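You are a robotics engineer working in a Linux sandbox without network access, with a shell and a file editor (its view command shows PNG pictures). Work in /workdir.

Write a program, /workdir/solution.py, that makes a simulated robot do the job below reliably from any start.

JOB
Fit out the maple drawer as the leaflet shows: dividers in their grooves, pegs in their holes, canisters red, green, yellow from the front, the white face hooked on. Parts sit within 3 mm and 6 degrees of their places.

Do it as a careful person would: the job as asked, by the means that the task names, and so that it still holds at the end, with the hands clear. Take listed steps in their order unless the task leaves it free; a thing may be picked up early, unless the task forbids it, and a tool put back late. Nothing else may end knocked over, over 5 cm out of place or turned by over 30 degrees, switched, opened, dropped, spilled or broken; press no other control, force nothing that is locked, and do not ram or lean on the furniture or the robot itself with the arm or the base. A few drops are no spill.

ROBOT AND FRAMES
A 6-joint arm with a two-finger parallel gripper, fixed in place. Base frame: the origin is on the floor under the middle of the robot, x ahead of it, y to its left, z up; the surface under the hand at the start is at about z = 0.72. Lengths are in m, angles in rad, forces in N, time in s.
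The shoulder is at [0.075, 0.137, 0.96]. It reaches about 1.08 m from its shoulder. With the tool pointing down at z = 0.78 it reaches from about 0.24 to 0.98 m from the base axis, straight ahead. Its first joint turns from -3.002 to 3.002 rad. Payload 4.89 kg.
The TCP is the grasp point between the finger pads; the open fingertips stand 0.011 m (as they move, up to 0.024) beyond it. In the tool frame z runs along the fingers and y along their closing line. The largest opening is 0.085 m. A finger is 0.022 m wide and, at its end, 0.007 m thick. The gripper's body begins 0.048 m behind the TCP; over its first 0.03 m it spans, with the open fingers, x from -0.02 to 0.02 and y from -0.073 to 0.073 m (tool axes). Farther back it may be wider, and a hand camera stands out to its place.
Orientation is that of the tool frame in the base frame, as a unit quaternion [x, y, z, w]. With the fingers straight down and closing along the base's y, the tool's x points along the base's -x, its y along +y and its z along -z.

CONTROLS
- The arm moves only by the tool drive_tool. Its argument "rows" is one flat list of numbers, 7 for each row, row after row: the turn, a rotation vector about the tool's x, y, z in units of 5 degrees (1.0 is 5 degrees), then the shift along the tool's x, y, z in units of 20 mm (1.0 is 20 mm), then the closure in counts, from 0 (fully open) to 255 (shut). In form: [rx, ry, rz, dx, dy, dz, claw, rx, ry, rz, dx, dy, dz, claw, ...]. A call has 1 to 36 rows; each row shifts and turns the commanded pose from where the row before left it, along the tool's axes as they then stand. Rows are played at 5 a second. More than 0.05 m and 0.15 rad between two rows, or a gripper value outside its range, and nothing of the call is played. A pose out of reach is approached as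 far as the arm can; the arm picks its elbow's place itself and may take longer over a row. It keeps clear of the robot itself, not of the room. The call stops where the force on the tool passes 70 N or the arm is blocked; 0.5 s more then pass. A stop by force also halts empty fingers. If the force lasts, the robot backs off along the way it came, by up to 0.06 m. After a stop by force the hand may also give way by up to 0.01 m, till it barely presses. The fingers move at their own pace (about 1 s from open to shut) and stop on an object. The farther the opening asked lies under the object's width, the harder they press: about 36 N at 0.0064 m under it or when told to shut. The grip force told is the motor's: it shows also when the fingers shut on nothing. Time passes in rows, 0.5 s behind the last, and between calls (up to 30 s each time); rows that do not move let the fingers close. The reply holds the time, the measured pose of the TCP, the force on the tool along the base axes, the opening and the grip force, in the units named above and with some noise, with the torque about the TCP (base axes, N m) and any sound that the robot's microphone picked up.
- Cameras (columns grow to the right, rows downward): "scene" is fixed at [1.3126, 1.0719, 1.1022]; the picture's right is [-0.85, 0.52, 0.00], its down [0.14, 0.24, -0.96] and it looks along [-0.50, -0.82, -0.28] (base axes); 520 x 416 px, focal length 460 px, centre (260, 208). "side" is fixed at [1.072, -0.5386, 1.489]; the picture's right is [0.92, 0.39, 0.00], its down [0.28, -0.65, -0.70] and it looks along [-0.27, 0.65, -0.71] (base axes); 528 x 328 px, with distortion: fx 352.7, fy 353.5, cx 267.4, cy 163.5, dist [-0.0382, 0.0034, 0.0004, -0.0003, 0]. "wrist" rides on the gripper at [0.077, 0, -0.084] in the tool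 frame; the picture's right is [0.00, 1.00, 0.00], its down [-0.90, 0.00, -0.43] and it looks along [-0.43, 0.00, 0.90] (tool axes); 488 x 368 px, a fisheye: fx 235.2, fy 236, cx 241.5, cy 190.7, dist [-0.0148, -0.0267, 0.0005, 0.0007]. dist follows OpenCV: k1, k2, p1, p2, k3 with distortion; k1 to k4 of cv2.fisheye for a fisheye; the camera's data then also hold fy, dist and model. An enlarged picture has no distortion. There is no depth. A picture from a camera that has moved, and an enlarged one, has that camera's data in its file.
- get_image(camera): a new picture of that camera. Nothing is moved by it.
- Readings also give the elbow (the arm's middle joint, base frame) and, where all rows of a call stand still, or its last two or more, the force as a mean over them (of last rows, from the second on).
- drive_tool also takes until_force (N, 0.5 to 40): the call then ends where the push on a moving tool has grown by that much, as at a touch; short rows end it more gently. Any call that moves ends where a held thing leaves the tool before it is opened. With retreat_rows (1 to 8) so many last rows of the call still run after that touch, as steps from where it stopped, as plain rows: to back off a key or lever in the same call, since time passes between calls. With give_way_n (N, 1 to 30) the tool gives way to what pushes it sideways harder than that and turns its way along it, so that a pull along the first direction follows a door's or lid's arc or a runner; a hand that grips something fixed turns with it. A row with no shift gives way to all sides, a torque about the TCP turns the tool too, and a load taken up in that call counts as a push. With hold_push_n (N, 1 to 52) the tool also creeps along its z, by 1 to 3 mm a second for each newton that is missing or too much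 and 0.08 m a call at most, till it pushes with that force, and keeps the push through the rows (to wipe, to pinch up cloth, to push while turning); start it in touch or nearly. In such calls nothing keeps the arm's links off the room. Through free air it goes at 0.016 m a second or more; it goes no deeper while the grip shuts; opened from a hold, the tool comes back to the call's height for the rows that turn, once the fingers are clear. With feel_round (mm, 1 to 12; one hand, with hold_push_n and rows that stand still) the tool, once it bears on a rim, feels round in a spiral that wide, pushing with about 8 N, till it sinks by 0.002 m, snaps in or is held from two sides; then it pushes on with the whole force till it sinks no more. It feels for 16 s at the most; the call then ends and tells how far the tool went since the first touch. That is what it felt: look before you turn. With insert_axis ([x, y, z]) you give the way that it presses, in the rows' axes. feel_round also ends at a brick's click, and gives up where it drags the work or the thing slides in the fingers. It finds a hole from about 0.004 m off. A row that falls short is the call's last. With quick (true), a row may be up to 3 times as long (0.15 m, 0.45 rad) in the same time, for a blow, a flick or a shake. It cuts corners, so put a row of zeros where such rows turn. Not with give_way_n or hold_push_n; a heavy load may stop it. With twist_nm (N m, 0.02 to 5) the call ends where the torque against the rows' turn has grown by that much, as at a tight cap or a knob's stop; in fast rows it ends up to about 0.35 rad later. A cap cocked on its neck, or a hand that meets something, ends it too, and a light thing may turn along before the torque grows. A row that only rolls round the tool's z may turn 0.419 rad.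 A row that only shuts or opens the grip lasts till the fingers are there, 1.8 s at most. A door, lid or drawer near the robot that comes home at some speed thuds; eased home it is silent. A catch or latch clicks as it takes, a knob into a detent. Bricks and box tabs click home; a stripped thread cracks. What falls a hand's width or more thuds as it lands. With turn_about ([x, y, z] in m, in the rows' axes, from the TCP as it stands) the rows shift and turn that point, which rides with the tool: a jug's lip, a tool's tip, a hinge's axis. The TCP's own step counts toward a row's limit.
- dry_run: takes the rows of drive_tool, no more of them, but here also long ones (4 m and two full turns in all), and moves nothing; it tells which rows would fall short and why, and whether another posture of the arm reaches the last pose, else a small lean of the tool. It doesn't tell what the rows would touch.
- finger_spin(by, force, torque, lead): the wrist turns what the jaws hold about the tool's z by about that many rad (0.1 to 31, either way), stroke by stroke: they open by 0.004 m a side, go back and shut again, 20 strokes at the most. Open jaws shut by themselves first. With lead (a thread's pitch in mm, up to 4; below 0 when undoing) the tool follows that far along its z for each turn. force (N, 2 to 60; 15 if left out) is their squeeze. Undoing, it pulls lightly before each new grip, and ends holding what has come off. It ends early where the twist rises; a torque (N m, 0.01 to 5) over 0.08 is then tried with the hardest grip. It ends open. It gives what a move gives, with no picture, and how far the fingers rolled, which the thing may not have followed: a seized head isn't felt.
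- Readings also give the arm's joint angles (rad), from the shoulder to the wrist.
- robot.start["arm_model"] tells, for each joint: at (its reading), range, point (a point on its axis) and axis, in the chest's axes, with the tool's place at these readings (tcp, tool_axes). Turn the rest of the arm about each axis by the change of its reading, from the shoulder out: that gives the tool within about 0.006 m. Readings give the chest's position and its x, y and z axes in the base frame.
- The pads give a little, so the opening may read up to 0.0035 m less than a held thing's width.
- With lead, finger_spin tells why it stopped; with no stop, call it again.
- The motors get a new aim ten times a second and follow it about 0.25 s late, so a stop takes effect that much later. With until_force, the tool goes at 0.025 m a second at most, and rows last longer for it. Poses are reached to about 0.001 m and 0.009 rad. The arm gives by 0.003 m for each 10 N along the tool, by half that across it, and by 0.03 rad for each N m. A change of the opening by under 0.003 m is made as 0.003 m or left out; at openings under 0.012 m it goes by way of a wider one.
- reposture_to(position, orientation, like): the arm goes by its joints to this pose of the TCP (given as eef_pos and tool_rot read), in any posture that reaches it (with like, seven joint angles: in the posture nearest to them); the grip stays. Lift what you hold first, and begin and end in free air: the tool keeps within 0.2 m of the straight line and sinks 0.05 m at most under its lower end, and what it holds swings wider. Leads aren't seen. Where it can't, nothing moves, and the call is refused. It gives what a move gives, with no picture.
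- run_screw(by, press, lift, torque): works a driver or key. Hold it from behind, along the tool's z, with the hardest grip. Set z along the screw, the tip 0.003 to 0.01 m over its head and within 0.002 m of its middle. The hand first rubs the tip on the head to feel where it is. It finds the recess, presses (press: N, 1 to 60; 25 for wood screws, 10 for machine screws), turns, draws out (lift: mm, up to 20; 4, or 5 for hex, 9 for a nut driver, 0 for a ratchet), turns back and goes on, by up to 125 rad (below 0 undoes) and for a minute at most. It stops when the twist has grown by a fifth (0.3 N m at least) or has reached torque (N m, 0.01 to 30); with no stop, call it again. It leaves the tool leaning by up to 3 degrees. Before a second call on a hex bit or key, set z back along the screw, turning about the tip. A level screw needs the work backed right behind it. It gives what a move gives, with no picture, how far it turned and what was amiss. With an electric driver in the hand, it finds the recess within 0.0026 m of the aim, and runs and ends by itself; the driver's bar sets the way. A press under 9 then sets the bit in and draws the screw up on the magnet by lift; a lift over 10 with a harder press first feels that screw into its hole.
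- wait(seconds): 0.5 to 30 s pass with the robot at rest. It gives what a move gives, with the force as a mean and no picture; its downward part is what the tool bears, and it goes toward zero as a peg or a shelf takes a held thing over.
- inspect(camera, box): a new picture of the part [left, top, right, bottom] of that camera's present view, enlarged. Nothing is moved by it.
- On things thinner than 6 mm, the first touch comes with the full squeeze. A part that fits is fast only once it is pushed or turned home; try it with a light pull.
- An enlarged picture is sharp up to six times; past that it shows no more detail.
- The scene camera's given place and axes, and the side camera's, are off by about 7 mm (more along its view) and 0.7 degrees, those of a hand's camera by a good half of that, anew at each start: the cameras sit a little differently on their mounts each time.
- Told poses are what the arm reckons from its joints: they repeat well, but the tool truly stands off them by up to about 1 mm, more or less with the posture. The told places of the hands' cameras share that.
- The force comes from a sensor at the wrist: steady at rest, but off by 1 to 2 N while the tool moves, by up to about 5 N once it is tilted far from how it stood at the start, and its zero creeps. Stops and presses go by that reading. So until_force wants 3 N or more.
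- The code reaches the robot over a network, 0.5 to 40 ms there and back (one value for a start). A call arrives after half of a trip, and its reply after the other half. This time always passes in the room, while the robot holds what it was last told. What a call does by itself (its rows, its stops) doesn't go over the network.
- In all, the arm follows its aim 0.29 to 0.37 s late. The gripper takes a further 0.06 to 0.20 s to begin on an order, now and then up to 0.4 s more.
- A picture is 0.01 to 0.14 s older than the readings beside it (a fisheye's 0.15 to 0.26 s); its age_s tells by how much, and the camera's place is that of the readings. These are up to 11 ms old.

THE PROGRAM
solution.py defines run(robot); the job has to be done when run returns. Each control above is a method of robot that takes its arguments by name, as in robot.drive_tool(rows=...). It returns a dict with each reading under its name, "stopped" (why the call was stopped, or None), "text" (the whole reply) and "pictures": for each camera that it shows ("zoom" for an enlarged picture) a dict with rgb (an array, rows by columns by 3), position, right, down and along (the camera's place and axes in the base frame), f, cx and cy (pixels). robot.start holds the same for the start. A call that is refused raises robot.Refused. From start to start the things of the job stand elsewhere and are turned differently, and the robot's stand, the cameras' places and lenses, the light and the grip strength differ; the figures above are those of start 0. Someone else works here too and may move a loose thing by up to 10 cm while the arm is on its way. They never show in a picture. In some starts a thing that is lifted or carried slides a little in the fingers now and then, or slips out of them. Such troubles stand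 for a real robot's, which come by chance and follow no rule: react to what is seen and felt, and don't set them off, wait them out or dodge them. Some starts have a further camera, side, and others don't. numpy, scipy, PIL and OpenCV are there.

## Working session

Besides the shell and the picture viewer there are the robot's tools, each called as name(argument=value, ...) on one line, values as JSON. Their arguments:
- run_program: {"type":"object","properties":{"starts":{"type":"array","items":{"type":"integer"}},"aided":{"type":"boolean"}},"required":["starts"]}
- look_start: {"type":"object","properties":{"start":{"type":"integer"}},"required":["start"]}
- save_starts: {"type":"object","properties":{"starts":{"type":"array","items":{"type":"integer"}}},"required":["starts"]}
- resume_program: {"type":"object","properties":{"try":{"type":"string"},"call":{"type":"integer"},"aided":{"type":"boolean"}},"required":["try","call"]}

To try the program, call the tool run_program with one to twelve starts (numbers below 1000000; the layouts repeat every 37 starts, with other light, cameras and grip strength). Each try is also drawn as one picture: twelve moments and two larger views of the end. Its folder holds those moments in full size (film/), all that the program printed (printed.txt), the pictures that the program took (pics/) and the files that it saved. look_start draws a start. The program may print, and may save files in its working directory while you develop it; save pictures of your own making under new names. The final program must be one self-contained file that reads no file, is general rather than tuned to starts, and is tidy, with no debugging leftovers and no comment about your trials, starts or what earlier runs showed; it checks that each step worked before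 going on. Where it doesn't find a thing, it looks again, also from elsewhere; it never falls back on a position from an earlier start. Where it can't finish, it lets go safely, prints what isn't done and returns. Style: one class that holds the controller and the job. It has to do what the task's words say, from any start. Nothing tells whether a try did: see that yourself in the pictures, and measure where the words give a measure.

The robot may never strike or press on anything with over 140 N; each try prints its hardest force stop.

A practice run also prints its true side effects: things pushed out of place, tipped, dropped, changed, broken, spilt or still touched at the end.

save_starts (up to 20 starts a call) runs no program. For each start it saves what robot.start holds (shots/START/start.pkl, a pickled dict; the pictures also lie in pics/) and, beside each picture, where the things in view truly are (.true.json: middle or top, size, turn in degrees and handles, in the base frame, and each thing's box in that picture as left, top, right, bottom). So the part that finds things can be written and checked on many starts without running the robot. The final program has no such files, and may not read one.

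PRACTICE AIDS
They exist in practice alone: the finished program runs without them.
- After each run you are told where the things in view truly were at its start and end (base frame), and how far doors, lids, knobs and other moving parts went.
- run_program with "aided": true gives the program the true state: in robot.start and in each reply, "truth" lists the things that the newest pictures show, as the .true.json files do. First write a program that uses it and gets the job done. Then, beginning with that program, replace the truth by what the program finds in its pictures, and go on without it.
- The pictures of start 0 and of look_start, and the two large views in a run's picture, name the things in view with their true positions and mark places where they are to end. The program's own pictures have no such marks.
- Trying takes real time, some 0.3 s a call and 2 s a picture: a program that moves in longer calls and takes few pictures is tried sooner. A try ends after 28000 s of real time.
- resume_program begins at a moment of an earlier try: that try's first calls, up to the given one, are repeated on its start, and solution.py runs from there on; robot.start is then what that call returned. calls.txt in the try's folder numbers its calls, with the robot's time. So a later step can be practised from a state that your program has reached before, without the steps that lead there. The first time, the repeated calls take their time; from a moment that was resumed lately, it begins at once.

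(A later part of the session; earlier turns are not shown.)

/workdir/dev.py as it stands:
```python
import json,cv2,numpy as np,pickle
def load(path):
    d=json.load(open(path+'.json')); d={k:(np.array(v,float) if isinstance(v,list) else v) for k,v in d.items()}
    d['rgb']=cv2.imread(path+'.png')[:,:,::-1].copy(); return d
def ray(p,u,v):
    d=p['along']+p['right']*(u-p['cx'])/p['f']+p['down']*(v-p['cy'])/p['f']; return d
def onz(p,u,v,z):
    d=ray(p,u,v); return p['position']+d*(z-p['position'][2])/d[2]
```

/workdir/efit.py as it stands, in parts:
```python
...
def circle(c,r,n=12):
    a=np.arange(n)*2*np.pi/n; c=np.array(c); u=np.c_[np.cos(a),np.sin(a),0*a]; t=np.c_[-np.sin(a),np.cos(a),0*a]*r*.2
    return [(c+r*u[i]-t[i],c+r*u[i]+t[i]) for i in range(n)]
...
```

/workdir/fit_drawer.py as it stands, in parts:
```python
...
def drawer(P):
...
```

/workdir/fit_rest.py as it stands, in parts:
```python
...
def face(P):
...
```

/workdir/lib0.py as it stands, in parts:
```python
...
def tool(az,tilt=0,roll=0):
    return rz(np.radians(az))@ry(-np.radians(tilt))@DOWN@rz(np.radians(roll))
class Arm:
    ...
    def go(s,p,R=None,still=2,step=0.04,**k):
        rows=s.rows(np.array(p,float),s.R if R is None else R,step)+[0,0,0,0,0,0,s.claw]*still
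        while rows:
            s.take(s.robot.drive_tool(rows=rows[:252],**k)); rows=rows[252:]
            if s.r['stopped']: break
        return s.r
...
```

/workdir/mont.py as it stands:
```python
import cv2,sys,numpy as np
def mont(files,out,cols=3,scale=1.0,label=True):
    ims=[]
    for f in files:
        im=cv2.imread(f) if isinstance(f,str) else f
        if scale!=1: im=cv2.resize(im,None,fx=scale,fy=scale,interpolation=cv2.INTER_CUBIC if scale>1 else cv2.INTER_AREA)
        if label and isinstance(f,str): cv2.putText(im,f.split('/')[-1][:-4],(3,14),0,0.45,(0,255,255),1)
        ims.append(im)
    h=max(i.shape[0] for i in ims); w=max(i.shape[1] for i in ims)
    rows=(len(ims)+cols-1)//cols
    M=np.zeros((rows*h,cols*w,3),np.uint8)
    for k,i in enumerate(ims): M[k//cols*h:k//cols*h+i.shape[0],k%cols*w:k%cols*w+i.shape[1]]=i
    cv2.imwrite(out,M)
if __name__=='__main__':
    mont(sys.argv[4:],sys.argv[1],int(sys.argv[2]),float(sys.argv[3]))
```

View /workdir/view/b.png

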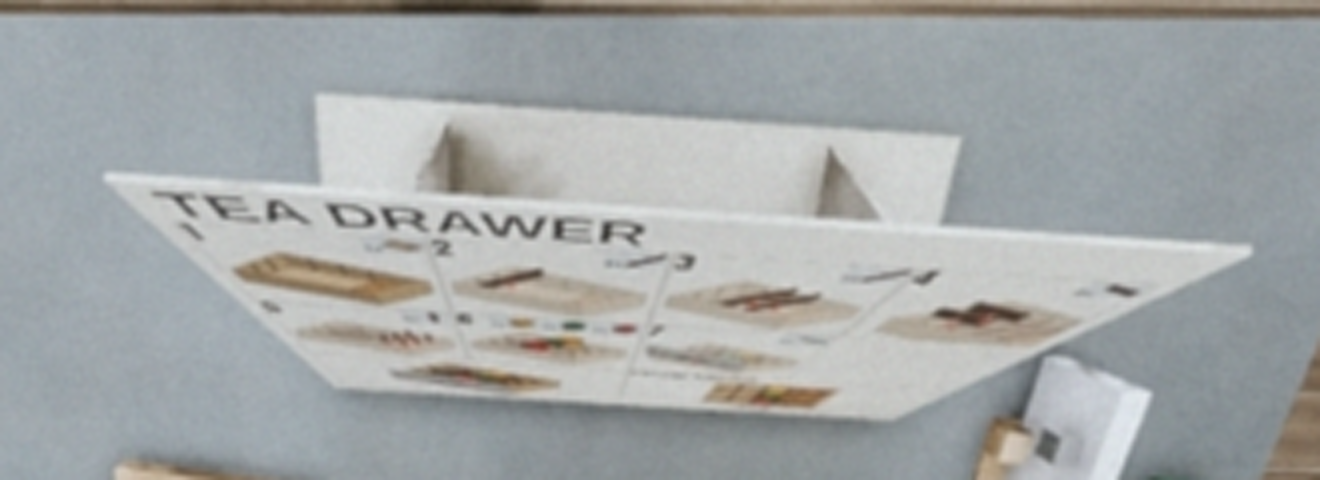

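```bash
mkdir -p /workdir/src && cd /workdir && cat > src/a_geometry.py <<'E'
"""Fits out the maple drawer: dividers, pegs, canisters and the white face.

Lengths are in mm and angles in degrees, except where the robot is spoken to.
A pose is a 4 x 4 matrix. A thing's own frame lies in the middle of its foot,
with x along its length and z up.
"""
from itertools import product
from types import SimpleNamespace

import cv2
import numpy as np
from scipy.spatial.transform import Rotation

inv = np.linalg.inv

TABLE = 720.0
DOWN = np.diag([-1.0, 1.0, -1.0, 1.0])

# The drawer. Its x points to the front and its y to the peg board.
RIM, FLOOR, BOARD = 78.0, 8.0, 20.0
LONG_GROOVES = (-92.65, -26.55, 36.35)
SHORT_GROOVES = (-34.0, 34.0)
HOLES = tuple(product((-62.0, 0.0, 62.0), (123.0, 69.0)))
HOOKS = (-122.0, 122.0)
CANISTER_PLACES = {"red": 66.0, "green": 0.0, "yellow": -66.0}


def frame(x=0.0, y=0.0, z=0.0, yaw=0.0, pitch=0.0, roll=0.0):
    pose = np.eye(4)
    pose[:3, :3] = Rotation.from_euler("ZYX", [yaw, pitch, roll], degrees=True).as_matrix()
    pose[:3, 3] = x, y, z
    return pose


def rigid(position, axes):
    pose = np.eye(4)
    pose[:3, :3] = Rotation.from_matrix(axes).as_matrix()
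    pose[:3, 3] = position
    return pose


def twist(change):
    """The pose of a shift and a rotation vector in rad."""
    return rigid(change[:3], Rotation.from_rotvec(change[3:]).as_matrix())


def shifted(pose, x=0.0, y=0.0, z=0.0):
    """The pose moved along the base axes."""
    return frame(x, y, z) @ pose


def carried(pose, points):
    return np.asarray(points, float) @ pose[:3, :3].T + pose[:3, 3]


def heading(pose):
    return float(np.degrees(np.arctan2(pose[1, 0], pose[0, 0])))


def levelled(pose):
    return frame(*pose[:3, 3], yaw=heading(pose))


def apart(one, other):
    """Distance and angle between two poses."""
    turn = Rotation.from_matrix(one[:3, :3].T @ other[:3, :3]).magnitude()
    return float(np.linalg.norm(one[:3, 3] - other[:3, 3])), float(np.degrees(turn))


def between(start, end, count):
    """So many evenly spaced poses after the start, the last of them the end."""
    turn = Rotation.from_matrix(start[:3, :3].T @ end[:3, :3]).as_rotvec()
    return [rigid((1 - share) * start[:3, 3] + share * end[:3, 3],
                  start[:3, :3] @ Rotation.from_rotvec(share * turn).as_matrix())
            for share in np.arange(1, count + 1) / count]


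def ramp(value, low, high):
    return np.clip((value - low) / (high - low), 0.0, 1.0)


def chain(points, closed=False):
    points = [np.array(point, float) for point in points]
    return list(zip(points, points[1:] + points[:closed]))


def rectangle(x0, x1, y0, y1, z):
    return chain([(x0, y0, z), (x1, y0, z), (x1, y1, z), (x0, y1, z)], closed=True)


def ring(x, y, z, radius, count=12):
    return [(x + radius * np.cos(angle), y + radius * np.sin(angle), z)
            for angle in np.arange(count) * 2 * np.pi / count]


def lattice(*ranges):
    return list(product(*(np.linspace(*span) for span in ranges)))


def corners(box):
    return list(product(*zip(*box)))


def shape(colour, borders=(), creases=(), cloud=(), boxes=(), marks=None, patches=(), moat=()):
    """The model of a thing.

    borders: edges that have the thing's colour to their left, seen from above.
    creases: edges about whose sides nothing is known.
    cloud:   points whose convex hull gives the silhouette.
    boxes:   solid parts, which hide what lies behind them.
    marks:   level edges by which it is searched for; the borders if left out.
    patches, moat: points that have its colour, and points that don't.
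    """
    def array(items, *form):
        return np.array(list(items), float).reshape(-1, *form)

    return SimpleNamespace(
        colour=colour, borders=array(borders, 2, 3), creases=array(creases, 2, 3),
        cloud=array(cloud, 3), boxes=array(boxes, 2, 3),
        marks=array(borders if marks is None else marks, 2, 3),
        patches=array(patches, 3), moat=array(moat, 3))


def drawer_shape():
    half = 4.6

    def groove(at, wall, depth, along):
        ends = [(wall, at - along), (wall + depth, at - along), (wall + depth, at + along), (wall, at + along)]
        return [(x, y, RIM) for x, y in ends]

    back = [point for y in LONG_GROOVES[::-1] for point in groove(y, -100, -4, -half)]
    side = [(x, y, z) for at in SHORT_GROOVES for y, x, z in groove(at, -150, -4, half)]
    front = [point for y in LONG_GROOVES for point in groove(y, 100, 4, half)]
    outer = [(112, -133), (112, -162), (-112, -162), (-112, 162), (112, 162), (112, 133), (100, 133),
             (100, 150), (-100, 150)]
    frame_top = [(x, y, RIM) for x, y in outer] + back + [(-100, -150, RIM)] + side
    frame_top += [(100, -150, RIM), (100, -133, RIM)]
    front_top = [(112, 111, RIM), (112, -111, RIM), (100, -111, RIM)] + front + [(100, 111, RIM)]
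    holes = [edge for x, y in HOLES for edge in chain(ring(x, y, BOARD, 4.35)[::-1], closed=True)]
    creases = [((-100, 41.9, BOARD), (100, 41.9, BOARD))]
    for sign in (-half, half):
        creases += [((x, y + sign, RIM), (x, y + sign, FLOOR)) for x in (-100, 100) for y in LONG_GROOVES]
        creases += [((x + sign, -150, RIM), (x + sign, -150, FLOOR)) for x in SHORT_GROOVES]
    boxes = [((-112, -162, 0), (-104, 162, RIM)), ((104, -111, 0), (112, 111, RIM)),
             ((104, -162, 0), (112, 162, RIM - 6)), ((-112, -162, 0), (112, -154, RIM)),
             ((-112, 150, 0), (112, 162, RIM)), ((-112, 41.9, 0), (112, 162, BOARD))]
    cuts = [-150] + [y + sign for y in LONG_GROOVES for sign in (-half, half)] + [150]
    for low, high in zip(cuts[::2], cuts[1::2]):
        boxes += [((-112, low, 0), (-100, high, RIM)), ((100, max(low, -111), 0), (112, min(high, 111), RIM))]
    cuts = [-112] + [x + sign for x in SHORT_GROOVES for sign in (-half, half)] + [112]
    boxes += [((low, -162, 0), (high, -150, RIM)) for low, high in zip(cuts[::2], cuts[1::2])]
    rim = rectangle(-112, 112, -162, 162, RIM) + rectangle(-100, 100, -150, 150, RIM)
    return shape("maple", borders=chain(frame_top[::-1], True) + chain(front_top[::-1], True) + holes,
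                 creases=creases, boxes=boxes, marks=rim + holes,
                 patches=lattice((-106, 106, 2), (-156, 156, 9), (RIM, RIM, 1)))


def divider_shape(length, notches=()):
    box = ((-length / 2, -4, 0), (length / 2, 4, 45))
    cuts = [((x + side, -4, 45), (x + side, 4, 45)) for x in notches for side in (-4.6, 4.6)]
    ends = [((x, -4, 45), (x, 4, 45)) for x in (-length / 2, length / 2)]
    return shape("walnut", creases=cuts + ends, cloud=corners(box), boxes=[box],
                 marks=rectangle(-length / 2, length / 2, -4, 4, 45),
                 patches=lattice((4 - length / 2, length / 2 - 4, 12), (0, 0, 1), (45, 45, 1)),
                 moat=lattice((-length / 2 - 8, length / 2 + 8, 2), (-2, 2, 2), (45, 45, 1)))


def peg_shape():
    top = chain(ring(0, 0, 66, 8, 16), closed=True)
    return shape("walnut", creases=top, cloud=ring(0, 0, 10, 8, 32) + ring(0, 0, 66, 8, 32),
                 boxes=[((-5.5, -5.5, 10), (5.5, 5.5, 66))], marks=top,
                 patches=ring(0, 0, 66, 4, 4) + [(0, 0, 30), (0, 0, 48)])


def canister_shape(colour):
    radius = 4.0
    ball = [point for lift in (-90, -60, -30, 0, 30, 60, 90)
            for point in ring(0, 0, radius * np.sin(np.radians(lift)), radius * np.cos(np.radians(lift)))]
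    core = corners(((radius - 32, radius - 26, radius), (32 - radius, 26 - radius, 68 - radius)))
    return shape(colour, cloud=[np.add(a, b) for a in core for b in ball],
                 boxes=[((-30, -24, 2), (30, 24, 66))], marks=rectangle(-31, 31, -25, 25, 67),
                 patches=lattice((-27, 27, 3), (-21, 21, 3), (68, 68, 1)) + lattice((-24, 24, 2), (-18, 18, 2), (8, 8, 1)))


def face_shape():
    """The hooks are on its -y side."""
    board = ((-170, -9, 0), (170, 9, 90))
    hooks = [edge for x in HOOKS
             for edge in chain([(x - 10, -9, 72.5), (x - 10, -25.5, 72.5), (x + 10, -25.5, 72.5), (x + 10, -9, 72.5)])]
    top = rectangle(-170, 170, -9, 9, 90)
    return shape("white", creases=top + hooks, cloud=corners(board), boxes=[board], marks=top + hooks,
                 patches=lattice((-165, 165, 12), (-5, 5, 2), (90, 90, 1)),
                 moat=lattice((-178, 178, 2), (-5, 5, 3), (90, 90, 1)))


def leaflet_shape():
    """It leans back to its -x side and is wide along its y."""
    panel = [(-56.5, -210, 263), (96.5, -210, 2), (96.5, 210, 2), (-56.5, 210, 263)]
    return shape("white", borders=chain(panel, closed=True), marks=[panel[1:3], panel[::3]],
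                 patches=[(x, y, z) for x, z in ((-52, 258), (92, 8)) for y in np.linspace(-203, 203, 8)],
                 moat=[(x, y, z) for x, z in ((-52, 258), (92, 8)) for y in (-220, 220)])


def joined(members, *extra_marks):
    """One model to search for, of several (shape, pose) that stand together."""
    return shape(members[0][0].colour,
                 marks=[edge for model, pose in members for edge in carried(pose, model.marks)] + list(extra_marks),
                 patches=[point for model, pose in members for point in carried(pose, model.patches)],
                 moat=[point for model, pose in members for point in carried(pose, model.moat)])


def hand_boxes(opening):
    """The gripper's solid parts in the tool frame."""
    tip, inner = fingertip(opening), opening / 2
    boxes = [((-40, -75, -200), (40, 75, -45))]
    for near, far in (((-12, inner, tip - 39), (12, inner + 16, tip + 1)),
                      ((-21, inner, -60), (21, min(inner + 45, 75), tip - 33))):
        boxes += [(near, far), ((near[0], -far[1], near[2]), (far[0], -near[1], far[2]))]
    return np.array(boxes, float)


def fingertip(opening):
    """How far the fingertips stand beyond the TCP."""
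    return float(np.interp(opening, (16, 35, 52, 64, 85), (24, 23, 20.4, 17.6, 10.5)))


def hidden(eye, points, boxes):
    """Which of the points lie behind one of the boxes."""
    rays = (points - eye)[:, None]
    rays = np.where(abs(rays) < 1e-9, 1e-9, rays)
    one, other = (boxes[:, 0] + 0.2 - eye) / rays, (boxes[:, 1] - 0.2 - eye) / rays
    enter, leave = np.minimum(one, other).max(2), np.maximum(one, other).min(2)
    return ((enter < leave) & (enter < 1) & (leave > 0)).any(1)


def pixels(view, points):
    """Where points of the camera's frame show in its picture."""
    return points[..., :2] / np.maximum(points[..., 2:], 1.0) * view.focal + view.centre


def sample(image, places):
    places = places.astype(np.float32)
    return cv2.remap(image, places[..., 0], places[..., 1], cv2.INTER_LINEAR, borderMode=cv2.BORDER_REPLICATE)


def likeness(colour, rgb):
    """A measure that is higher on a thing of that colour than on what is round it."""
    red, green, blue = np.moveaxis(rgb + 4.0, -1, 0)
    if colour in ("walnut", "red"):
        return (red - green) / (red + green)
    if colour == "green":
        return (green - red) / (red + green)
    if colour == "yellow":
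        return (green - blue) / (green + blue)
    return np.log(blue if colour == "white" else red + green) / 2


def coloured(colour, rgb):
    """How well each pixel has that colour, from 0 to 1."""
    warm, yellow = likeness("red", rgb), likeness("yellow", rgb)
    if colour == "walnut":
        return ramp(warm, 0.10, 0.17) * ramp(warm, 0.5, 0.4)
    if colour == "red":
        return ramp(warm, 0.30, 0.45)
    if colour == "green":
        return ramp(warm, -0.12, -0.22)
    if colour == "yellow":
        return ramp(yellow, 0.20, 0.32) * ramp(warm, 0.26, 0.18)
    bright = rgb.sum(-1) / np.median(rgb.sum(-1))
    if colour == "maple":
        return ramp(yellow, 0.02, 0.06) * ramp(bright, 0.9, 1.2)
    return ramp(abs(warm) + abs(yellow), 0.18, 0.10) * ramp(bright, 1.1, 1.4)


def scan(view, model, around, reach, turns, count=3):
    """The likeliest poses of an upright thing within reach of a pose, best first.

    The picture is redrawn from above at each height of the model; the model is
    then laid over it at every place and turn, first coarsely and then finely.
    """
    step, stride, bins = 1.25, 3, 8
    spacing = max(3.0, np.linalg.norm(np.diff(model.marks, axis=1), axis=2).sum() / 150)
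    points, normals = [], []
    for start, end in model.marks:
        number = max(1, round(np.linalg.norm(end - start) / spacing))
        points += [start + (end - start) * (k + 0.5) / number for k in range(number)]
        normals += [np.arctan2(*(end - start)[1::-1]) + np.pi / 2] * number
    groups = [np.array(points), model.patches, model.moat]
    radius = max(np.hypot(*group[:, :2].T).max() for group in groups if len(group))
    span, rim = int(reach / step), int(radius / step) + 2 * stride + 2
    axis = np.arange(-span - rim, span + rim + 1) * step
    to_camera, centre = inv(view.camera), around[:3, 3]
    tone = coloured(model.colour, view.image).astype(np.float32)
    layers = {}
    for height in np.unique(np.concatenate(groups)[:, 2]):
        grid = np.stack(np.broadcast_arrays(axis[None], axis[:, None], height), -1) + centre
        places = pixels(view, carried(to_camera, grid))
        seen = ((places > 2) & (places < np.array(view.image.shape[1::-1]) - 3)).all(-1)
        layers[height, "tone"] = [sample(tone, places) * seen] * 2
        if height in groups[0][:, 2]:
            flat = cv2.GaussianBlur(np.log(sample(view.image, places) + 12.0), (0, 0), 0.7)
            across, along = (cv2.Sobel(flat, cv2.CV_32F, *order) / 8 for order in ((1, 0), (0, 1)))
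            total = (across ** 2 + along ** 2).sum(-1) + 1e-9
            for k in range(bins):
                energy = ((across * np.cos(k * np.pi / bins) + along * np.sin(k * np.pi / bins)) ** 2).sum(-1)
                edge = (np.tanh(np.sqrt(energy) / 0.08) * (energy / total) ** 4 * seen).astype(np.float32)
                layers[height, k] = [edge, cv2.dilate(edge, np.ones((stride, stride), np.uint8))]

    def scores(yaw, column, row, half, pace):
        turned, means = frame(yaw=yaw), []
        kinds = np.round((np.array(normals) + np.radians(yaw)) * bins / np.pi).astype(int) % bins
        for group, keys in zip(groups, (kinds, ["tone"] * len(groups[1]), ["tone"] * len(groups[2]))):
            total = 0.0
            for (x, y, _), height, key in zip(np.round(carried(turned, group) / step).astype(int), group[:, 2], keys):
                x, y = x + column + span + rim, y + row + span + rim
                total = total + layers[height, key][pace > 1][y - half:y + half + 1:pace, x - half:x + half + 1:pace]
            means.append(total / max(len(group), 1))
        return means[0] * (0.15 + 0.85 * means[1]) * (1 - 0.4 * means[2])

    pitch = min(np.degrees(stride * step / radius), 8.0)
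    yaws = heading(around) + np.linspace(-turns, turns, 2 * int(np.ceil(turns / pitch)) + 1)
    coarse = np.array([scores(yaw, 0, 0, span, stride) for yaw in yaws])
    found = []
    for _ in range(count):
        k, row, column = np.unravel_index(coarse.argmax(), coarse.shape)
        others = abs((yaws - yaws[k] + 180) % 360 - 180) < 30
        coarse[others, max(row - 3, 0):row + 4, max(column - 3, 0):column + 4] = 0
        row, column = row * stride - span, column * stride - span
        near = yaws[k] + np.linspace(-pitch, pitch, 7 if turns else 1) * bool(turns)
        fine = np.array([scores(yaw, column, row, stride + 1, 1) for yaw in near])
        k, down, right = np.unravel_index(fine.argmax(), fine.shape)
        offset = (np.array([column + right, row + down]) - stride - 1) * step
        found.append((float(fine.max()), frame(*(centre[:2] + offset), centre[2], near[k])))
    return sorted(found, key=lambda item: -item[0])


def match(view, model, pose, reach, blockers):
    """Looks for a model's edges in a picture, within reach of where the pose puts them."""
    placed = inv(view.camera) @ pose
    outline = np.zeros((0, 2, 3))
    if len(model.cloud):
        flat = pixels(view, carried(placed, model.cloud)).astype(np.float32)
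        hull = model.cloud[cv2.convexHull(flat, clockwise=True, returnPoints=False)[:, 0]]
        outline = np.stack([hull, np.roll(hull, -1, 0)], 1)
    edges = np.concatenate([outline, model.borders, model.creases])
    sided = np.arange(len(edges)) < len(outline) + len(model.borders)
    lengths = np.linalg.norm(np.diff(pixels(view, carried(placed, edges)), axis=1)[:, 0], axis=1)
    counts = np.clip(np.round(lengths / 5), 1, 120).astype(int)
    owner = np.repeat(np.arange(len(edges)), counts)
    shares = np.concatenate([(np.arange(count) + 0.5) / count for count in counts])
    run = edges[owner, 1] - edges[owner, 0]
    points = edges[owner, 0] + shares[:, None] * run
    seen = carried(placed, points)
    places = pixels(view, seen)
    tangents = pixels(view, carried(placed, points + 1e-3 * run)) - places
    tangents /= np.linalg.norm(tangents, axis=1, keepdims=True) + 1e-12
    keep = (places > 4).all(1) & (places < np.array(view.image.shape[1::-1]) - 5).all(1) & (seen[:, 2] > 20)
    for boxes, where in [(model.boxes, pose), (hand_boxes(view.opening), view.tool), *blockers]:
        local = inv(where)
        keep[keep] = ~hidden(carried(local, view.camera[:3, 3]), carried(local @ pose, points[keep]), boxes)
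    if not keep.any():
        return None
    owner, points, seen, places, tangents = (item[keep] for item in (owner, points, seen, places, tangents))
    normals = np.stack([-tangents[:, 1], tangents[:, 0]], 1)
    scale = view.focal / seen[:, 2]
    width = np.maximum(reach * scale, 1.75)
    steps = np.arange(-int(2 * width.max()) - 5, int(2 * width.max()) + 6) * 0.5
    profile = sum(sample(view.image, (places + side * tangents)[:, None] + steps[:, None] * normals[:, None])
                  for side in (-1.2, 0, 1.2)) / 3
    slope = np.linalg.norm(profile[:, 5:-3] - profile[:, 3:-5], axis=2) / (profile[:, 4:-4].mean(2) / 200 + 0.4)
    like = likeness(model.colour, profile)
    fitting = np.where(sided[owner, None], 0.1 + 0.9 * ramp(like[:, :-8] - like[:, 8:], 0.0, 0.03), 1.0)
    steps = steps[4:-4]
    peaks = (slope[:, 1:-1] >= slope[:, :-2]) & (slope[:, 1:-1] >= slope[:, 2:]) & (abs(steps[1:-1]) <= width[:, None])
    strength = (slope * fitting)[:, 1:-1] * peaks
    best = (np.sqrt(strength) * np.exp(-0.3 * (steps[1:-1] / width[:, None]) ** 2)).argmax(1)
    each = np.arange(len(best))
    before, top, after = (slope[each, best + k] for k in range(3))
    offsets = steps[best + 1] + 0.25 * np.clip((before - after) / np.minimum(before - 2 * top + after, -1e-6), -1, 1)
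    pull = scale[:, None] * np.c_[normals, -(normals * seen[:, :2]).sum(1) / seen[:, 2]]
    return SimpleNamespace(
        points=points, seen=seen, places=places, pull=pull, offsets=offsets, width=width, scale=scale,
        trust=ramp(strength[each, best], 3.0, 15.0), sided=sided[owner],
        share=np.minimum(lengths[owner] / 5, 1.0) / np.sqrt(np.maximum(np.bincount(owner)[owner], 4) / 4))


def fit(views, model, pose, spread, reaches=(4, 2, 1, 0.5, 0.5), blockers=(), pivot=None, lens_spread=None):
    """Refines a pose till the model's edges lie on those of the pictures.

    spread tells how far it may be off (mm and degrees), in the pivot's frame.
    With lens_spread, the error of the camera's mount is found with it.
    """
    pivot = pose if pivot is None else pivot
    spread = np.r_[spread, (0,) * 6 if lens_spread is None else lens_spread] * np.tile([1, 1, 1] + [np.pi / 180] * 3, 2)
    stiffness = 1 / np.maximum(spread, 1e-7) ** 2
    change, start, quality, found = np.zeros(12), inv(pivot) @ pose, 0.0, []
    for reach in reaches:
        pose, rows, found = pivot @ twist(change[:6]) @ start, [], []
        for view in views:
            view = SimpleNamespace(**{**vars(view), "camera": view.camera @ twist(change[6:])})
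            hits = match(view, model, pose, reach, blockers)
            if hits is not None:
                pull = hits.pull @ (inv(view.camera) @ pivot)[:3, :3]
                lever = carried(inv(pivot) @ pose, hits.points) - change[:3]
                rows.append(np.c_[pull, np.cross(lever, pull), -hits.pull, -np.cross(hits.seen, hits.pull)])
                found.append(hits)
        if not found:
            return SimpleNamespace(pose=pose, lens=np.eye(4), quality=0.0, hits=[])
        rows = np.concatenate(rows)
        offsets, width, scale, trust, share, sided = (
            np.concatenate([getattr(hits, name) for hits in found])
            for name in ("offsets", "width", "scale", "trust", "share", "sided"))
        noise, step = np.hypot(0.4, 0.05 * scale), np.zeros(12)
        for slack in (1.0, 0.6, 0.4, 0.3, 0.25, 0.25):
            miss = offsets - rows @ step
            weights = trust * share / noise ** 2 / (1 + (miss / np.maximum(slack * width, noise)) ** 2) ** 2
            step = np.linalg.solve(rows.T @ (rows * weights[:, None]) + np.diag(stiffness),
                                   rows.T @ (weights * offsets) - stiffness * change)
        change += step
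        close = abs(offsets - rows @ step) < np.maximum(1.0, 0.3 * scale)
        quality = float((close * trust)[sided].mean()) if sided.any() else 0.0
    return SimpleNamespace(pose=pivot @ twist(change[:6]) @ start, lens=twist(change[6:]), quality=quality, hits=found)
E
cat > devlib.py <<'E'
import pickle,json,time,sys,cv2,numpy as np
exec(open('/workdir/src/a_geometry.py').read())
from mont import mont
np.set_printoptions(precision=2,suppress=True,linewidth=160)
MOUNT=rigid((77,0,-84),np.array([[0,1,0],[-.902,0,-.431],[-.431,0,.902]]).T)
def mkview(p,lens=np.eye(4),opening=85,mount=MOUNT):
    told=rigid(np.array(p['position'])*1000,np.column_stack([p['right'],p['down'],p['along']]))
    return SimpleNamespace(image=cv2.GaussianBlur(p['rgb'].astype(np.float32),(0,0),.6),focal=p['f'],centre=np.array([p['cx'],p['cy']])-.5,camera=told@lens,tool=told@inv(mount),opening=opening)
def show(P): 
    e=Rotation.from_matrix(P[:3,:3]).as_euler('ZYX',degrees=True); return '(%.2f %.2f %.2f | %.2f %.2f %.2f)'%(*P[:3,3],*e)
def draw(view,items,k=1.5,im=None):
    """items: (model,pose,blockers)"""
    if im is None: im=cv2.resize(np.clip(view.image,0,255).astype(np.uint8)[:,:,::-1].copy(),None,fx=k,fy=k,interpolation=cv2.INTER_CUBIC)
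    for model,pose,bl in items:
        h=match(view,model,pose,.5,bl) if len(model.cloud)+len(model.borders) else None
        if h is None:
            for a,b in pixels(view,carried(inv(view.camera)@pose,model.marks)): cv2.line(im,tuple(int(z) for z in (a+.5)*k),tuple(int(z) for z in (b+.5)*k),(0,255,255),1,cv2.LINE_AA)
            continue
        for a,b,c,s in zip(h.places,h.offsets,h.trust,h.scale): cv2.circle(im,tuple(int(round(z*8)) for z in (a+.5)*k-.5),9,(255,0,0) if c<.3 else (0,220,0) if abs(b)<max(1,.3*s) else (0,0,255),-1,cv2.LINE_AA,3)
    return im
E
cat > t1.py <<'E'
from devlib import *
D=drawer_shape(); LP=divider_shape(207); LN=divider_shape(207,(-34,34)); SH=divider_shape(122); PG=peg_shape(); FA=face_shape(); LF=leaflet_shape()
RACK=joined([(m,frame(0,80-40*i,6)) for i,m in enumerate([LP,LN,LP,SH,SH])])
BLOCK=joined([(PG,frame(x,y,6)) for x in(-24,24) for y in(-55,0,55)],*rectangle(-40,40,-78,78,16))
ims=[]
for s in (0,34,37,7):
    log,tr=pickle.load(open(f'runs/007_start{s}/log.pkl','rb')); V=[mkview(l['pic']) for l in log]
    T=lambda n:[(t['centre'][:2],t['yaw']) for t in tr if n in t['name']][:1]
    it=[[],[],[],[]]
    for name,m,v,c,reach,turns in [('leaflet',LF,0,(460,120,720),200,40),('maple',D,1,(790,180,720),200,180),('long plain',RACK,2,(850,-120,720),200,180),('block',BLOCK,2,(650,-150,720),200,90),('face',FA,3,(750,430,726),200,180)]+[(c,canister_shape(c),3,(750,550,720),300,90) for c in ('red','green','yellow')]:
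        t=time.time(); f=scan(V[v],m,frame(*c),reach,turns); t=time.time()-t
        out=''; P=f[0][1]
        if len(m.cloud)+len(m.borders):
            rs=[fit([V[v]],m,p,(5,5,1,.2,.2,5)) for _,p in f]; r=max(rs,key=lambda r:r.quality) if name in('red','green','yellow') else rs[0]; P=r.pose; out=[round(r.quality,2) for r in rs]
        print(s,name,'%.1fs'%t,[round(a,2) for a,_ in f],out,show(P),T(name)); it[v].append((m,P,[]))
    ims+=[draw(v,i,1) for v,i in zip(V,it)]
mont(ims,'view/a.png',4,.9)
E
python3 t1.py
```

```text
0 leaflet 0.8s [0.5, 0.49, 0.47] [0.55, 0.59, 0.83] (502.21 256.91 719.97 | -3.52 -0.05 -0.00) [([0.501, 0.19], 87.0)]
0 maple 1.2s [0.37, 0.25, 0.19] [0.88, 0.56, 0.34] (811.50 231.19 718.28 | -0.26 0.02 0.08) [([0.815, 0.23], 90.0)]
0 long plain 0.6s [0.55, 0.52, 0.39]  (873.75 -123.75 720.00 | 9.83 0.00 0.00) [([0.872, -0.043], 100.0)]
0 block 0.4s [0.37, 0.17, 0.16]  (692.50 -131.25 720.00 | -8.90 0.00 0.00) [([0.697, -0.13], 81.0)]
0 face 0.8s [0.69, 0.62, 0.47] [0.85, 0.87, 0.7] (727.97 493.71 724.36 | -3.70 0.10 -0.00) [([0.73, 0.5], 177.0)]
0 red 0.2s [0.74, 0.36, 0.32] [0.73, 0.31, 0.47] (797.87 597.73 719.66 | -3.73 -0.03 0.01) [([0.799, 0.6], 86.0)]
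0 green 0.2s [0.6, 0.3, 0.29] [0.75, 0.31, 0.14] (689.41 624.10 719.79 | -11.10 0.01 0.02) [([0.691, 0.625], 79.0)]
0 yellow 0.2s [0.39, 0.29, 0.25] [0.86, 0.25, 0.51] (902.99 635.95 719.59 | -10.31 -0.02 0.02) [([0.906, 0.64], 80.0)]
34 leaflet 0.6s [0.52, 0.51, 0.44] [0.68, 0.91, 0.9] (544.92 173.98 720.43 | 4.13 -0.40 0.01) [([0.545, 0.153], 94.0)]
34 maple 1.1s [0.73, 0.51, 0.41] [0.95, 0.62, 0.47] (866.43 130.03 716.88 | 0.06 0.03 0.19) [([0.865, 0.13], 90.0)]
34 long plain 0.6s [0.66, 0.63, 0.55]  (920.00 -191.25 720.00 | -1.55 0.00 0.00) [([0.934, -0.111], 88.0)]
34 block 0.4s [0.71, 0.29, 0.28]  (647.50 -167.50 720.00 | -24.32 0.00 0.00) [([0.646, -0.167], 65.0)]
34 face 0.8s [0.52, 0.51, 0.5] [0.87, 0.87, 0.8] (852.41 342.46 726.20 | 1.11 0.01 0.19) [([0.862, 0.347], -179.0)]
34 red 0.2s [0.78, 0.45, 0.42] [0.84, 0.3, 0.29] (865.31 520.01 719.52 | 16.59 -0.01 0.02) [([0.865, 0.521], 105.0)]
34 green 0.2s [0.56, 0.51, 0.33] [0.82, 0.71, 0.45] (777.64 452.49 719.45 | 78.75 -0.04 -0.03) [([0.777, 0.454], -12.0)]
34 yellow 0.2s [0.56, 0.41, 0.36] [0.62, 0.21, 0.42] (992.77 492.45 720.01 | -9.72 0.00 -0.00) [([0.996, 0.494], 74.0)]
37 leaflet 0.7s [0.56, 0.56, 0.5] [0.66, 0.62, 0.53] (512.42 217.33 720.03 | -3.53 -0.14 -0.02) [([0.501, 0.19], 87.0)]
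37 maple 1.2s [0.56, 0.38, 0.35] [1.0, 0.34, 0.39] (825.60 227.98 710.04 | -0.23 0.24 -0.19) [([0.815, 0.23], 90.0)]
37 long plain 0.6s [0.52, 0.42, 0.39]  (881.25 -126.25 720.00 | 9.31 0.00 0.00) [([0.872, -0.043], 100.0)]
37 block 0.4s [0.52, 0.22, 0.19]  (705.00 -133.75 720.00 | -8.90 0.00 0.00) [([0.697, -0.13], 81.0)]
37 face 0.9s [0.67, 0.62, 0.42] [0.75, 0.75, 0.08] (733.66 496.52 725.51 | -3.61 -0.06 0.15) [([0.73, 0.5], 177.0)]
37 red 0.2s [0.79, 0.39, 0.38] [0.63, 0.26, 0.33] (805.13 597.26 720.13 | -4.46 -0.00 -0.01) [([0.799, 0.601], 86.0)]
37 green 0.2s [0.67, 0.34, 0.33] [0.62, 0.41, 0.23] (697.98 619.71 720.25 | -11.97 0.02 -0.02) [([0.691, 0.625], 79.0)]
37 yellow 0.2s [0.62, 0.41, 0.36] [0.74, 0.45, 0.54] (908.53 636.86 720.13 | -6.40 0.01 0.01) [([0.906, 0.64], 80.0)]
7 leaflet 0.6s [0.71, 0.65, 0.64] [0.95, 0.64, 0.63] (376.64 36.86 721.71 | -2.16 -0.01 -0.09) [([0.374, 0.034], 88.0)]
7 maple 1.0s [0.54, 0.37, 0.29] [0.96, 0.68, 0.46] (717.05 132.25 720.07 | 0.19 0.04 0.15) [([0.715, 0.13], 90.0)]
7 long plain 0.6s [0.75, 0.59, 0.5]  (751.25 -181.25 720.00 | -21.21 0.00 0.00) [([0.778, -0.108], 69.0)]
7 block 0.4s [0.56, 0.23, 0.18]  (555.00 -163.75 720.00 | -4.04 0.00 0.00) []
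7 face 0.8s [0.76, 0.7, 0.53] [0.98, 0.98, 0.88] (724.47 375.13 726.00 | 13.72 0.05 0.36) [([0.722, 0.377], -167.0)]
7 red 0.2s [0.74, 0.42, 0.41] [0.85, 0.41, 0.43] (714.03 541.95 720.19 | -18.00 0.07 0.04) [([0.713, 0.539], 71.0)]
7 green 0.2s [0.74, 0.39, 0.34] [0.73, 0.41, 0.13] (472.69 510.48 718.97 | 23.75 0.00 0.10) [([0.474, 0.507], -66.0)]
7 yellow 0.2s [0.52, 0.31, 0.28] [0.93, 0.34, 0.36] (827.06 518.05 719.40 | -13.86 -0.02 0.05) [([0.825, 0.514], 76.0)]
```

View /workdir/view/a.png

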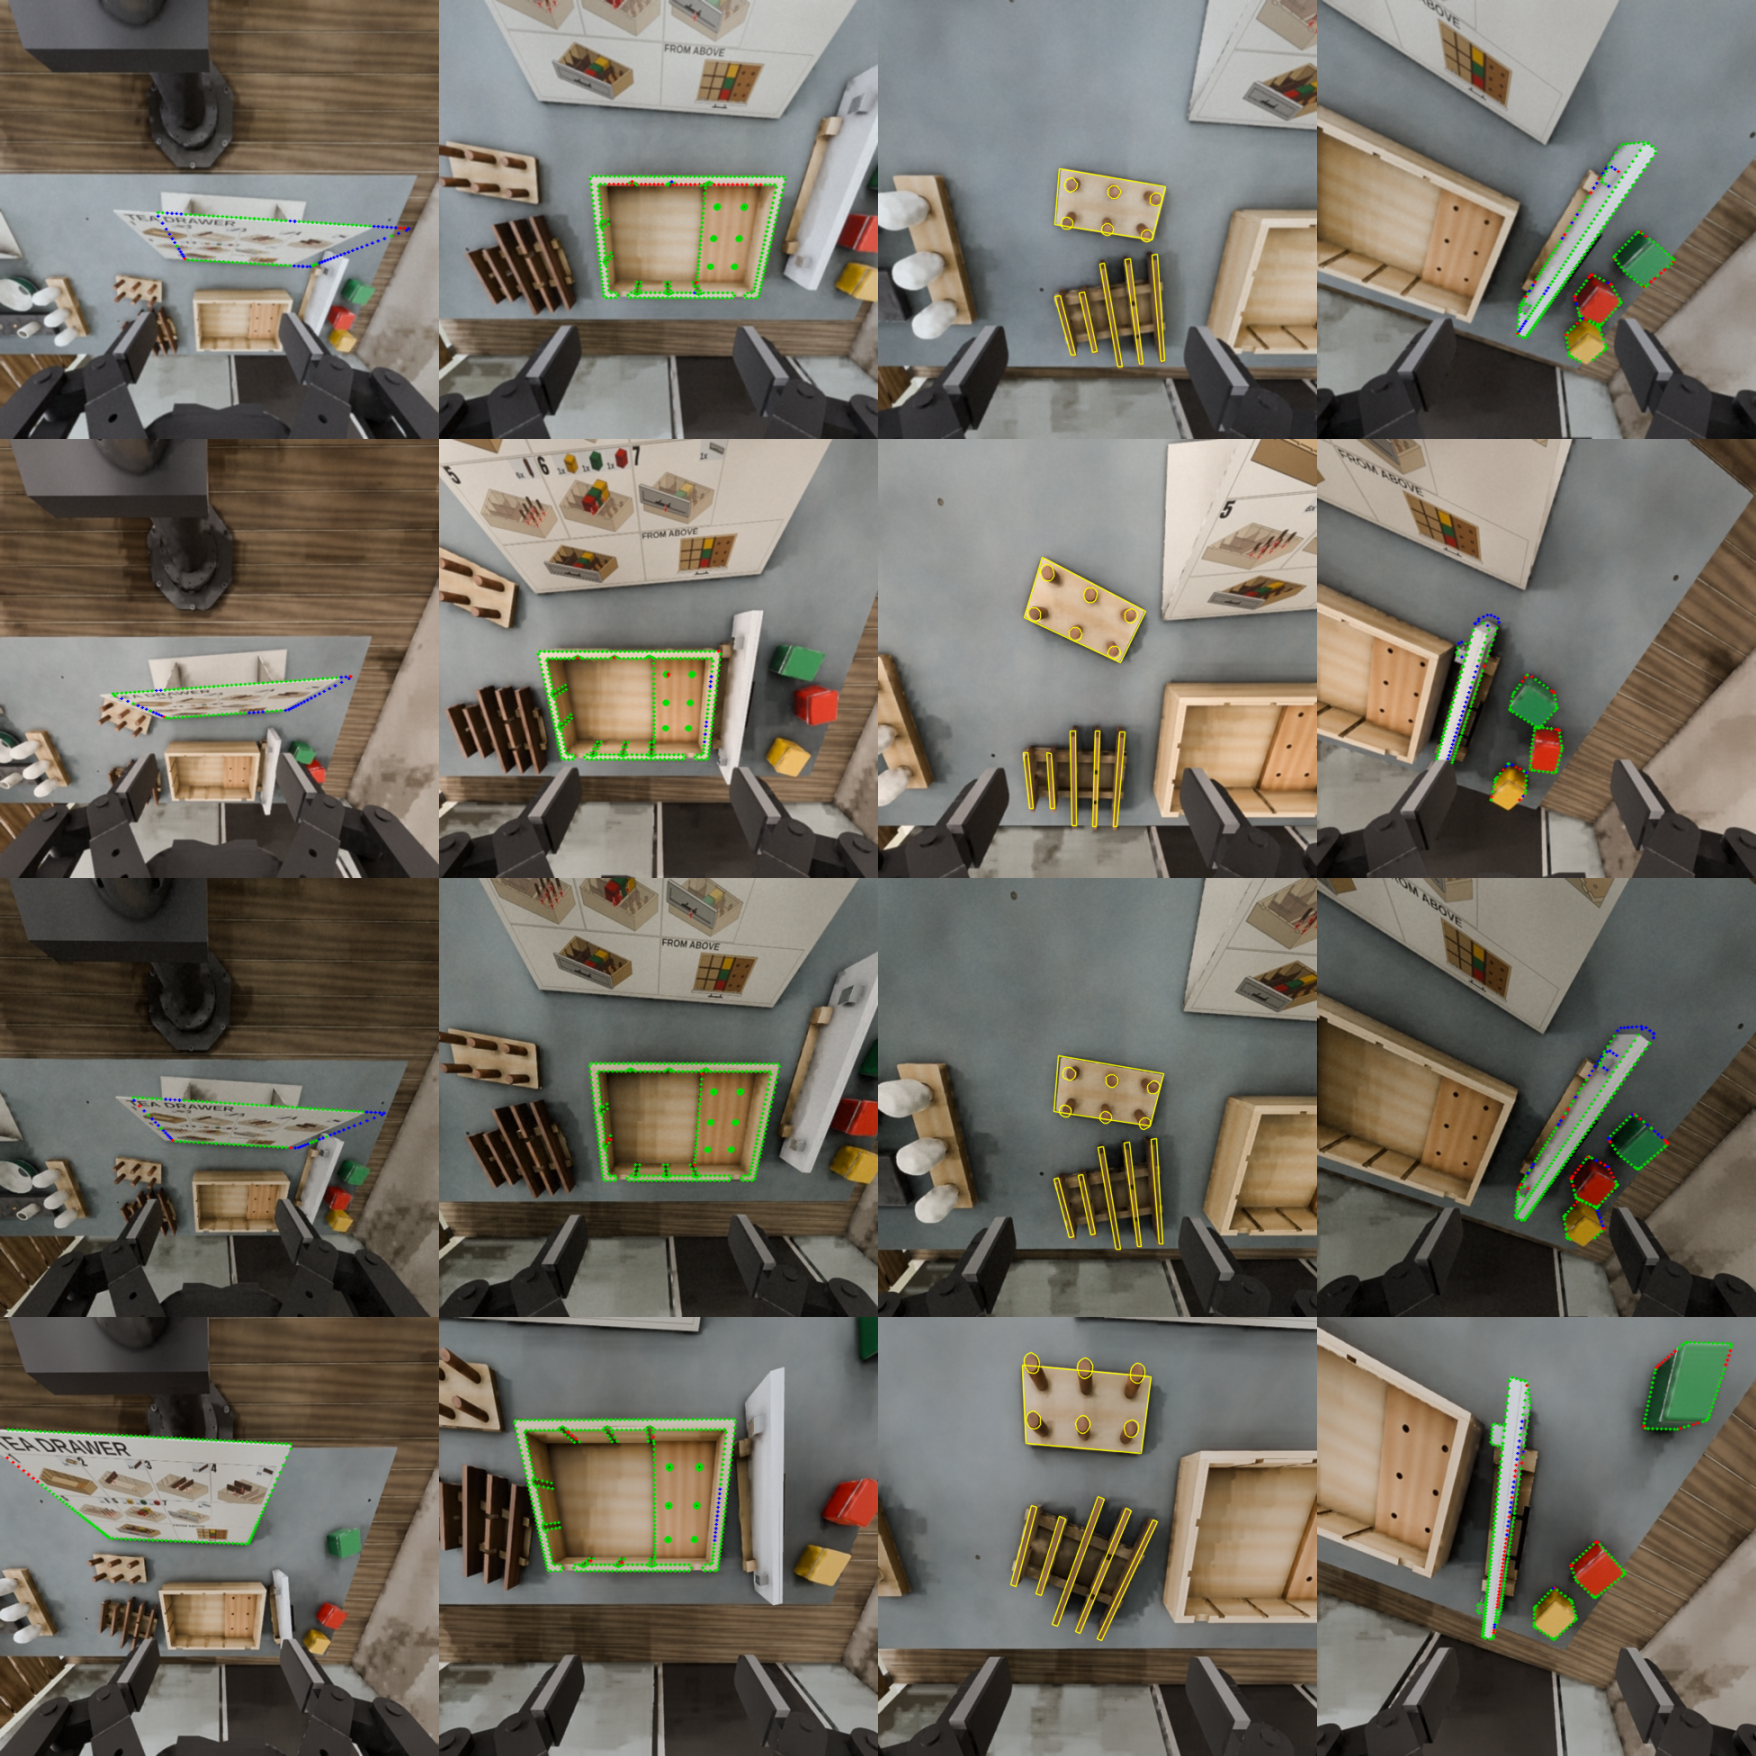

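```bash
cd /workdir && cat > solution.py <<'E'
exec_src = None
E
cp lib0.py solution.py && cat >> solution.py <<'E'
def run(robot):
    import pickle
    A=Arm(robot); log=[]
    def ext(cam,c,h):
        L=robot.start['pictures'][cam]; x=np.array([L['right'],L['down'],L['along']])@(np.array(c)-L['position']); u=x[:2]/x[2]*L['f']+[L['cx'],L['cy']]; k=h/x[2]*L['f']
        log.append(dict(p=A.p,R=A.R,q=A.r['joint angles'],pic=robot.inspect(camera=cam,box=[int(u[0]-k),int(u[1]-k),int(u[0]+k),int(u[1]+k)])['pictures']['zoom']))
    A.go([.6,.08,1.1]); s=robot.start['pictures']['scene']['position']; p=np.array([.8,.45,1.0]); az=np.degrees(np.arctan2(*(s-p)[1::-1]))
    for a in (az-90,az,az+90):
        A.go(p,tool(a)); ext('scene',p+[0,0,.09],.13); print(A.r['joint angles'])
    A.go([.8,.45,1.0],tool(0)); A.go([.85,.5,.95],tool(30,40)); print(A.r['joint angles'],A.r['elbow']); ext('scene',[.6,.3,1.05],.35); ext('side',[.7,.4,1.05],.25)
    A.go([.85,.5,.95],tool(10,30,80)); print(A.r['joint angles'],A.r['elbow']);A.go([.85,.5,.95],tool(10,30,150)); print(A.r['joint angles'],A.r['elbow'])
    pickle.dump(log,open('log.pkl','wb'))
E
```

```text
(no output)
```

run_program(starts=[0], aided=true)

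```text
start 0: the program crashed; ended at 20 s after 10 calls; force stops 0; side effects: none; picture: runs/009_start0/film.png
truly, at the start (base frame, m): long notched divider middle [0.879, -0.083, 0.748], turned 100.0 degrees; long plain divider middle [0.872, -0.043, 0.748], turned 100.0 degrees; long plain divider middle [0.886, -0.122, 0.748], turned 100.0 degrees; short notched divider middle [0.9, -0.201, 0.748], turned 100.0 degrees; short notched divider middle [0.893, -0.161, 0.748], turned 100.0 degrees; walnut cup peg middle [0.712, -0.188, 0.759], turned 81.0 degrees; walnut cup peg middle [0.665, -0.181, 0.759], turned 81.0 degrees; walnut cup peg middle [0.721, -0.134, 0.759], turned 81.0 degrees; walnut cup peg middle [0.673, -0.126, 0.759], turned 81.0 degrees; walnut cup peg middle [0.729, -0.08, 0.759], turned 81.0 degrees; walnut cup peg middle [0.682, -0.072, 0.759], turned 81.0 degrees; red canister middle [0.799, 0.6, 0.754], turned 86.0 degrees; green canister middle [0.691, 0.625, 0.754], turned 79.0 degrees; yellow canister middle [0.906, 0.64, 0.754], turned 80.0 degrees; white drawer face middle [0.73, 0.5, 0.771], turned 177.0 degrees; leaflet middle [0.501, 0.19, 0.853], turned 87.0 degrees
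truly, at the end (base frame, m): long notched divider middle [0.879, -0.083, 0.748], turned 100.0 degrees; long plain divider middle [0.872, -0.043, 0.748], turned 100.0 degrees; long plain divider middle [0.886, -0.122, 0.748], turned 100.0 degrees; short notched divider middle [0.9, -0.201, 0.748], turned 100.0 degrees; short notched divider middle [0.893, -0.161, 0.748], turned 100.0 degrees; walnut cup peg middle [0.712, -0.188, 0.759], turned 81.0 degrees; walnut cup peg middle [0.665, -0.181, 0.759], turned 81.0 degrees; walnut cup peg middle [0.721, -0.134, 0.759], turned 81.0 degrees; walnut cup peg middle [0.673, -0.126, 0.759], turned 81.0 degrees; walnut cup peg middle [0.729, -0.08, 0.759], turned 81.0 degrees; walnut cup peg middle [0.682, -0.072, 0.759], turned 81.0 degrees; red canister middle [0.799, 0.6, 0.754], turned 86.0 degrees; green canister middle [0.691, 0.625, 0.754], turned 79.0 degrees; yellow canister middle [0.906, 0.64, 0.754], turned 80.0 degrees; white drawer face middle [0.73, 0.5, 0.771], turned 177.0 degrees; drawer front rest middle [0.73, 0.496, 0.733], turned 87.0 degrees
[0.393, 1.066, 0.0, 0.305, 1.372, 1.573, 1.082]
[0.391, 1.058, 0.0, 0.326, 1.386, 1.573, -0.487]
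[0.391, 1.058, 0.0, 0.326, 1.384, 1.569, -2.061]
[0.4, 0.892, 0.0, 1.087, 2.676, 1.494, -0.096] [0.3621, 0.135, 1.2271]
Traceback (most recent call last):
  File "solution.py", line 50, in run
    A.go([.8,.45,1.0],tool(0)); A.go([.85,.5,.95],tool(30,40)); print(A.r['joint angles'],A.r['elbow']); ext('scene',[.6,.3,1.05],.35); ext('side',[.7,.4,1.05],.25)
                                                                                                         ~~~^^^^^^^^^^^^^^^^^^^^^^^^^^
  File "solution.py", line 46, in ext
    log.append(dict(p=A.p,R=A.R,q=A.r['joint angles'],pic=robot.inspect(camera=cam,box=[int(u[0]-k),int(u[1]-k),int(u[0]+k),int(u[1]+k)])['pictures']['zoom']))
                                                          ~~~~~~~~~~~~~^^^^^^^^^^^^^^^^^^^^^^^^^^^^^^^^^^^^^^^^^^^^^^^^^^^^^^^^^^^^^^^^^^
Refused: -60 is not a number from 0 to 416
```

```bash
cd /workdir && ls runs/009_start0/pics && cat > t2.py <<'E'
from devlib import *
from dev import load
import glob
fs=sorted(glob.glob('runs/009_start0/pics/*zoom.png')); s=np.array([1312.6,1071.9]); az=np.degrees(np.arctan2(*(s-[800,450])[::-1])); ims=[]
for f,a in zip(fs,(az-90,az,az+90)):
    v=mkview(load(f[:-4])); T=frame(800,450,1000,a)@DOWN; im=cv2.resize(cv2.imread(f),None,fx=1.6,fy=1.6,interpolation=cv2.INTER_CUBIC)
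    ax=1 if a==az else 0
    for i in range(-120,121,20):
        for z in range(-200,41,20):
            P=[0,0,z]; P[ax]=i; q=pixels(v,carried(inv(v.camera)@T,P))*1.6; cv2.circle(im,(int(q[0]),int(q[1])),3 if i==0 or z==0 else 2,(0,0,255) if i==0 or z%100==0 else (0,255,255),-1)
    ims.append(im)
ims.append(cv2.resize(cv2.imread(fs[3]),None,fx=1.6,fy=1.6) if len(fs)>3 else ims[0]*0)
mont(ims,'view/a.png',2)
E
python3 t2.py
```

```text
000_scene.json
000_scene.png
000_side.json
000_side.png
000_wrist.json
000_wrist.png
003_zoom.json
003_zoom.png
006_zoom.json
006_zoom.png
008_zoom.json
008_zoom.png
```

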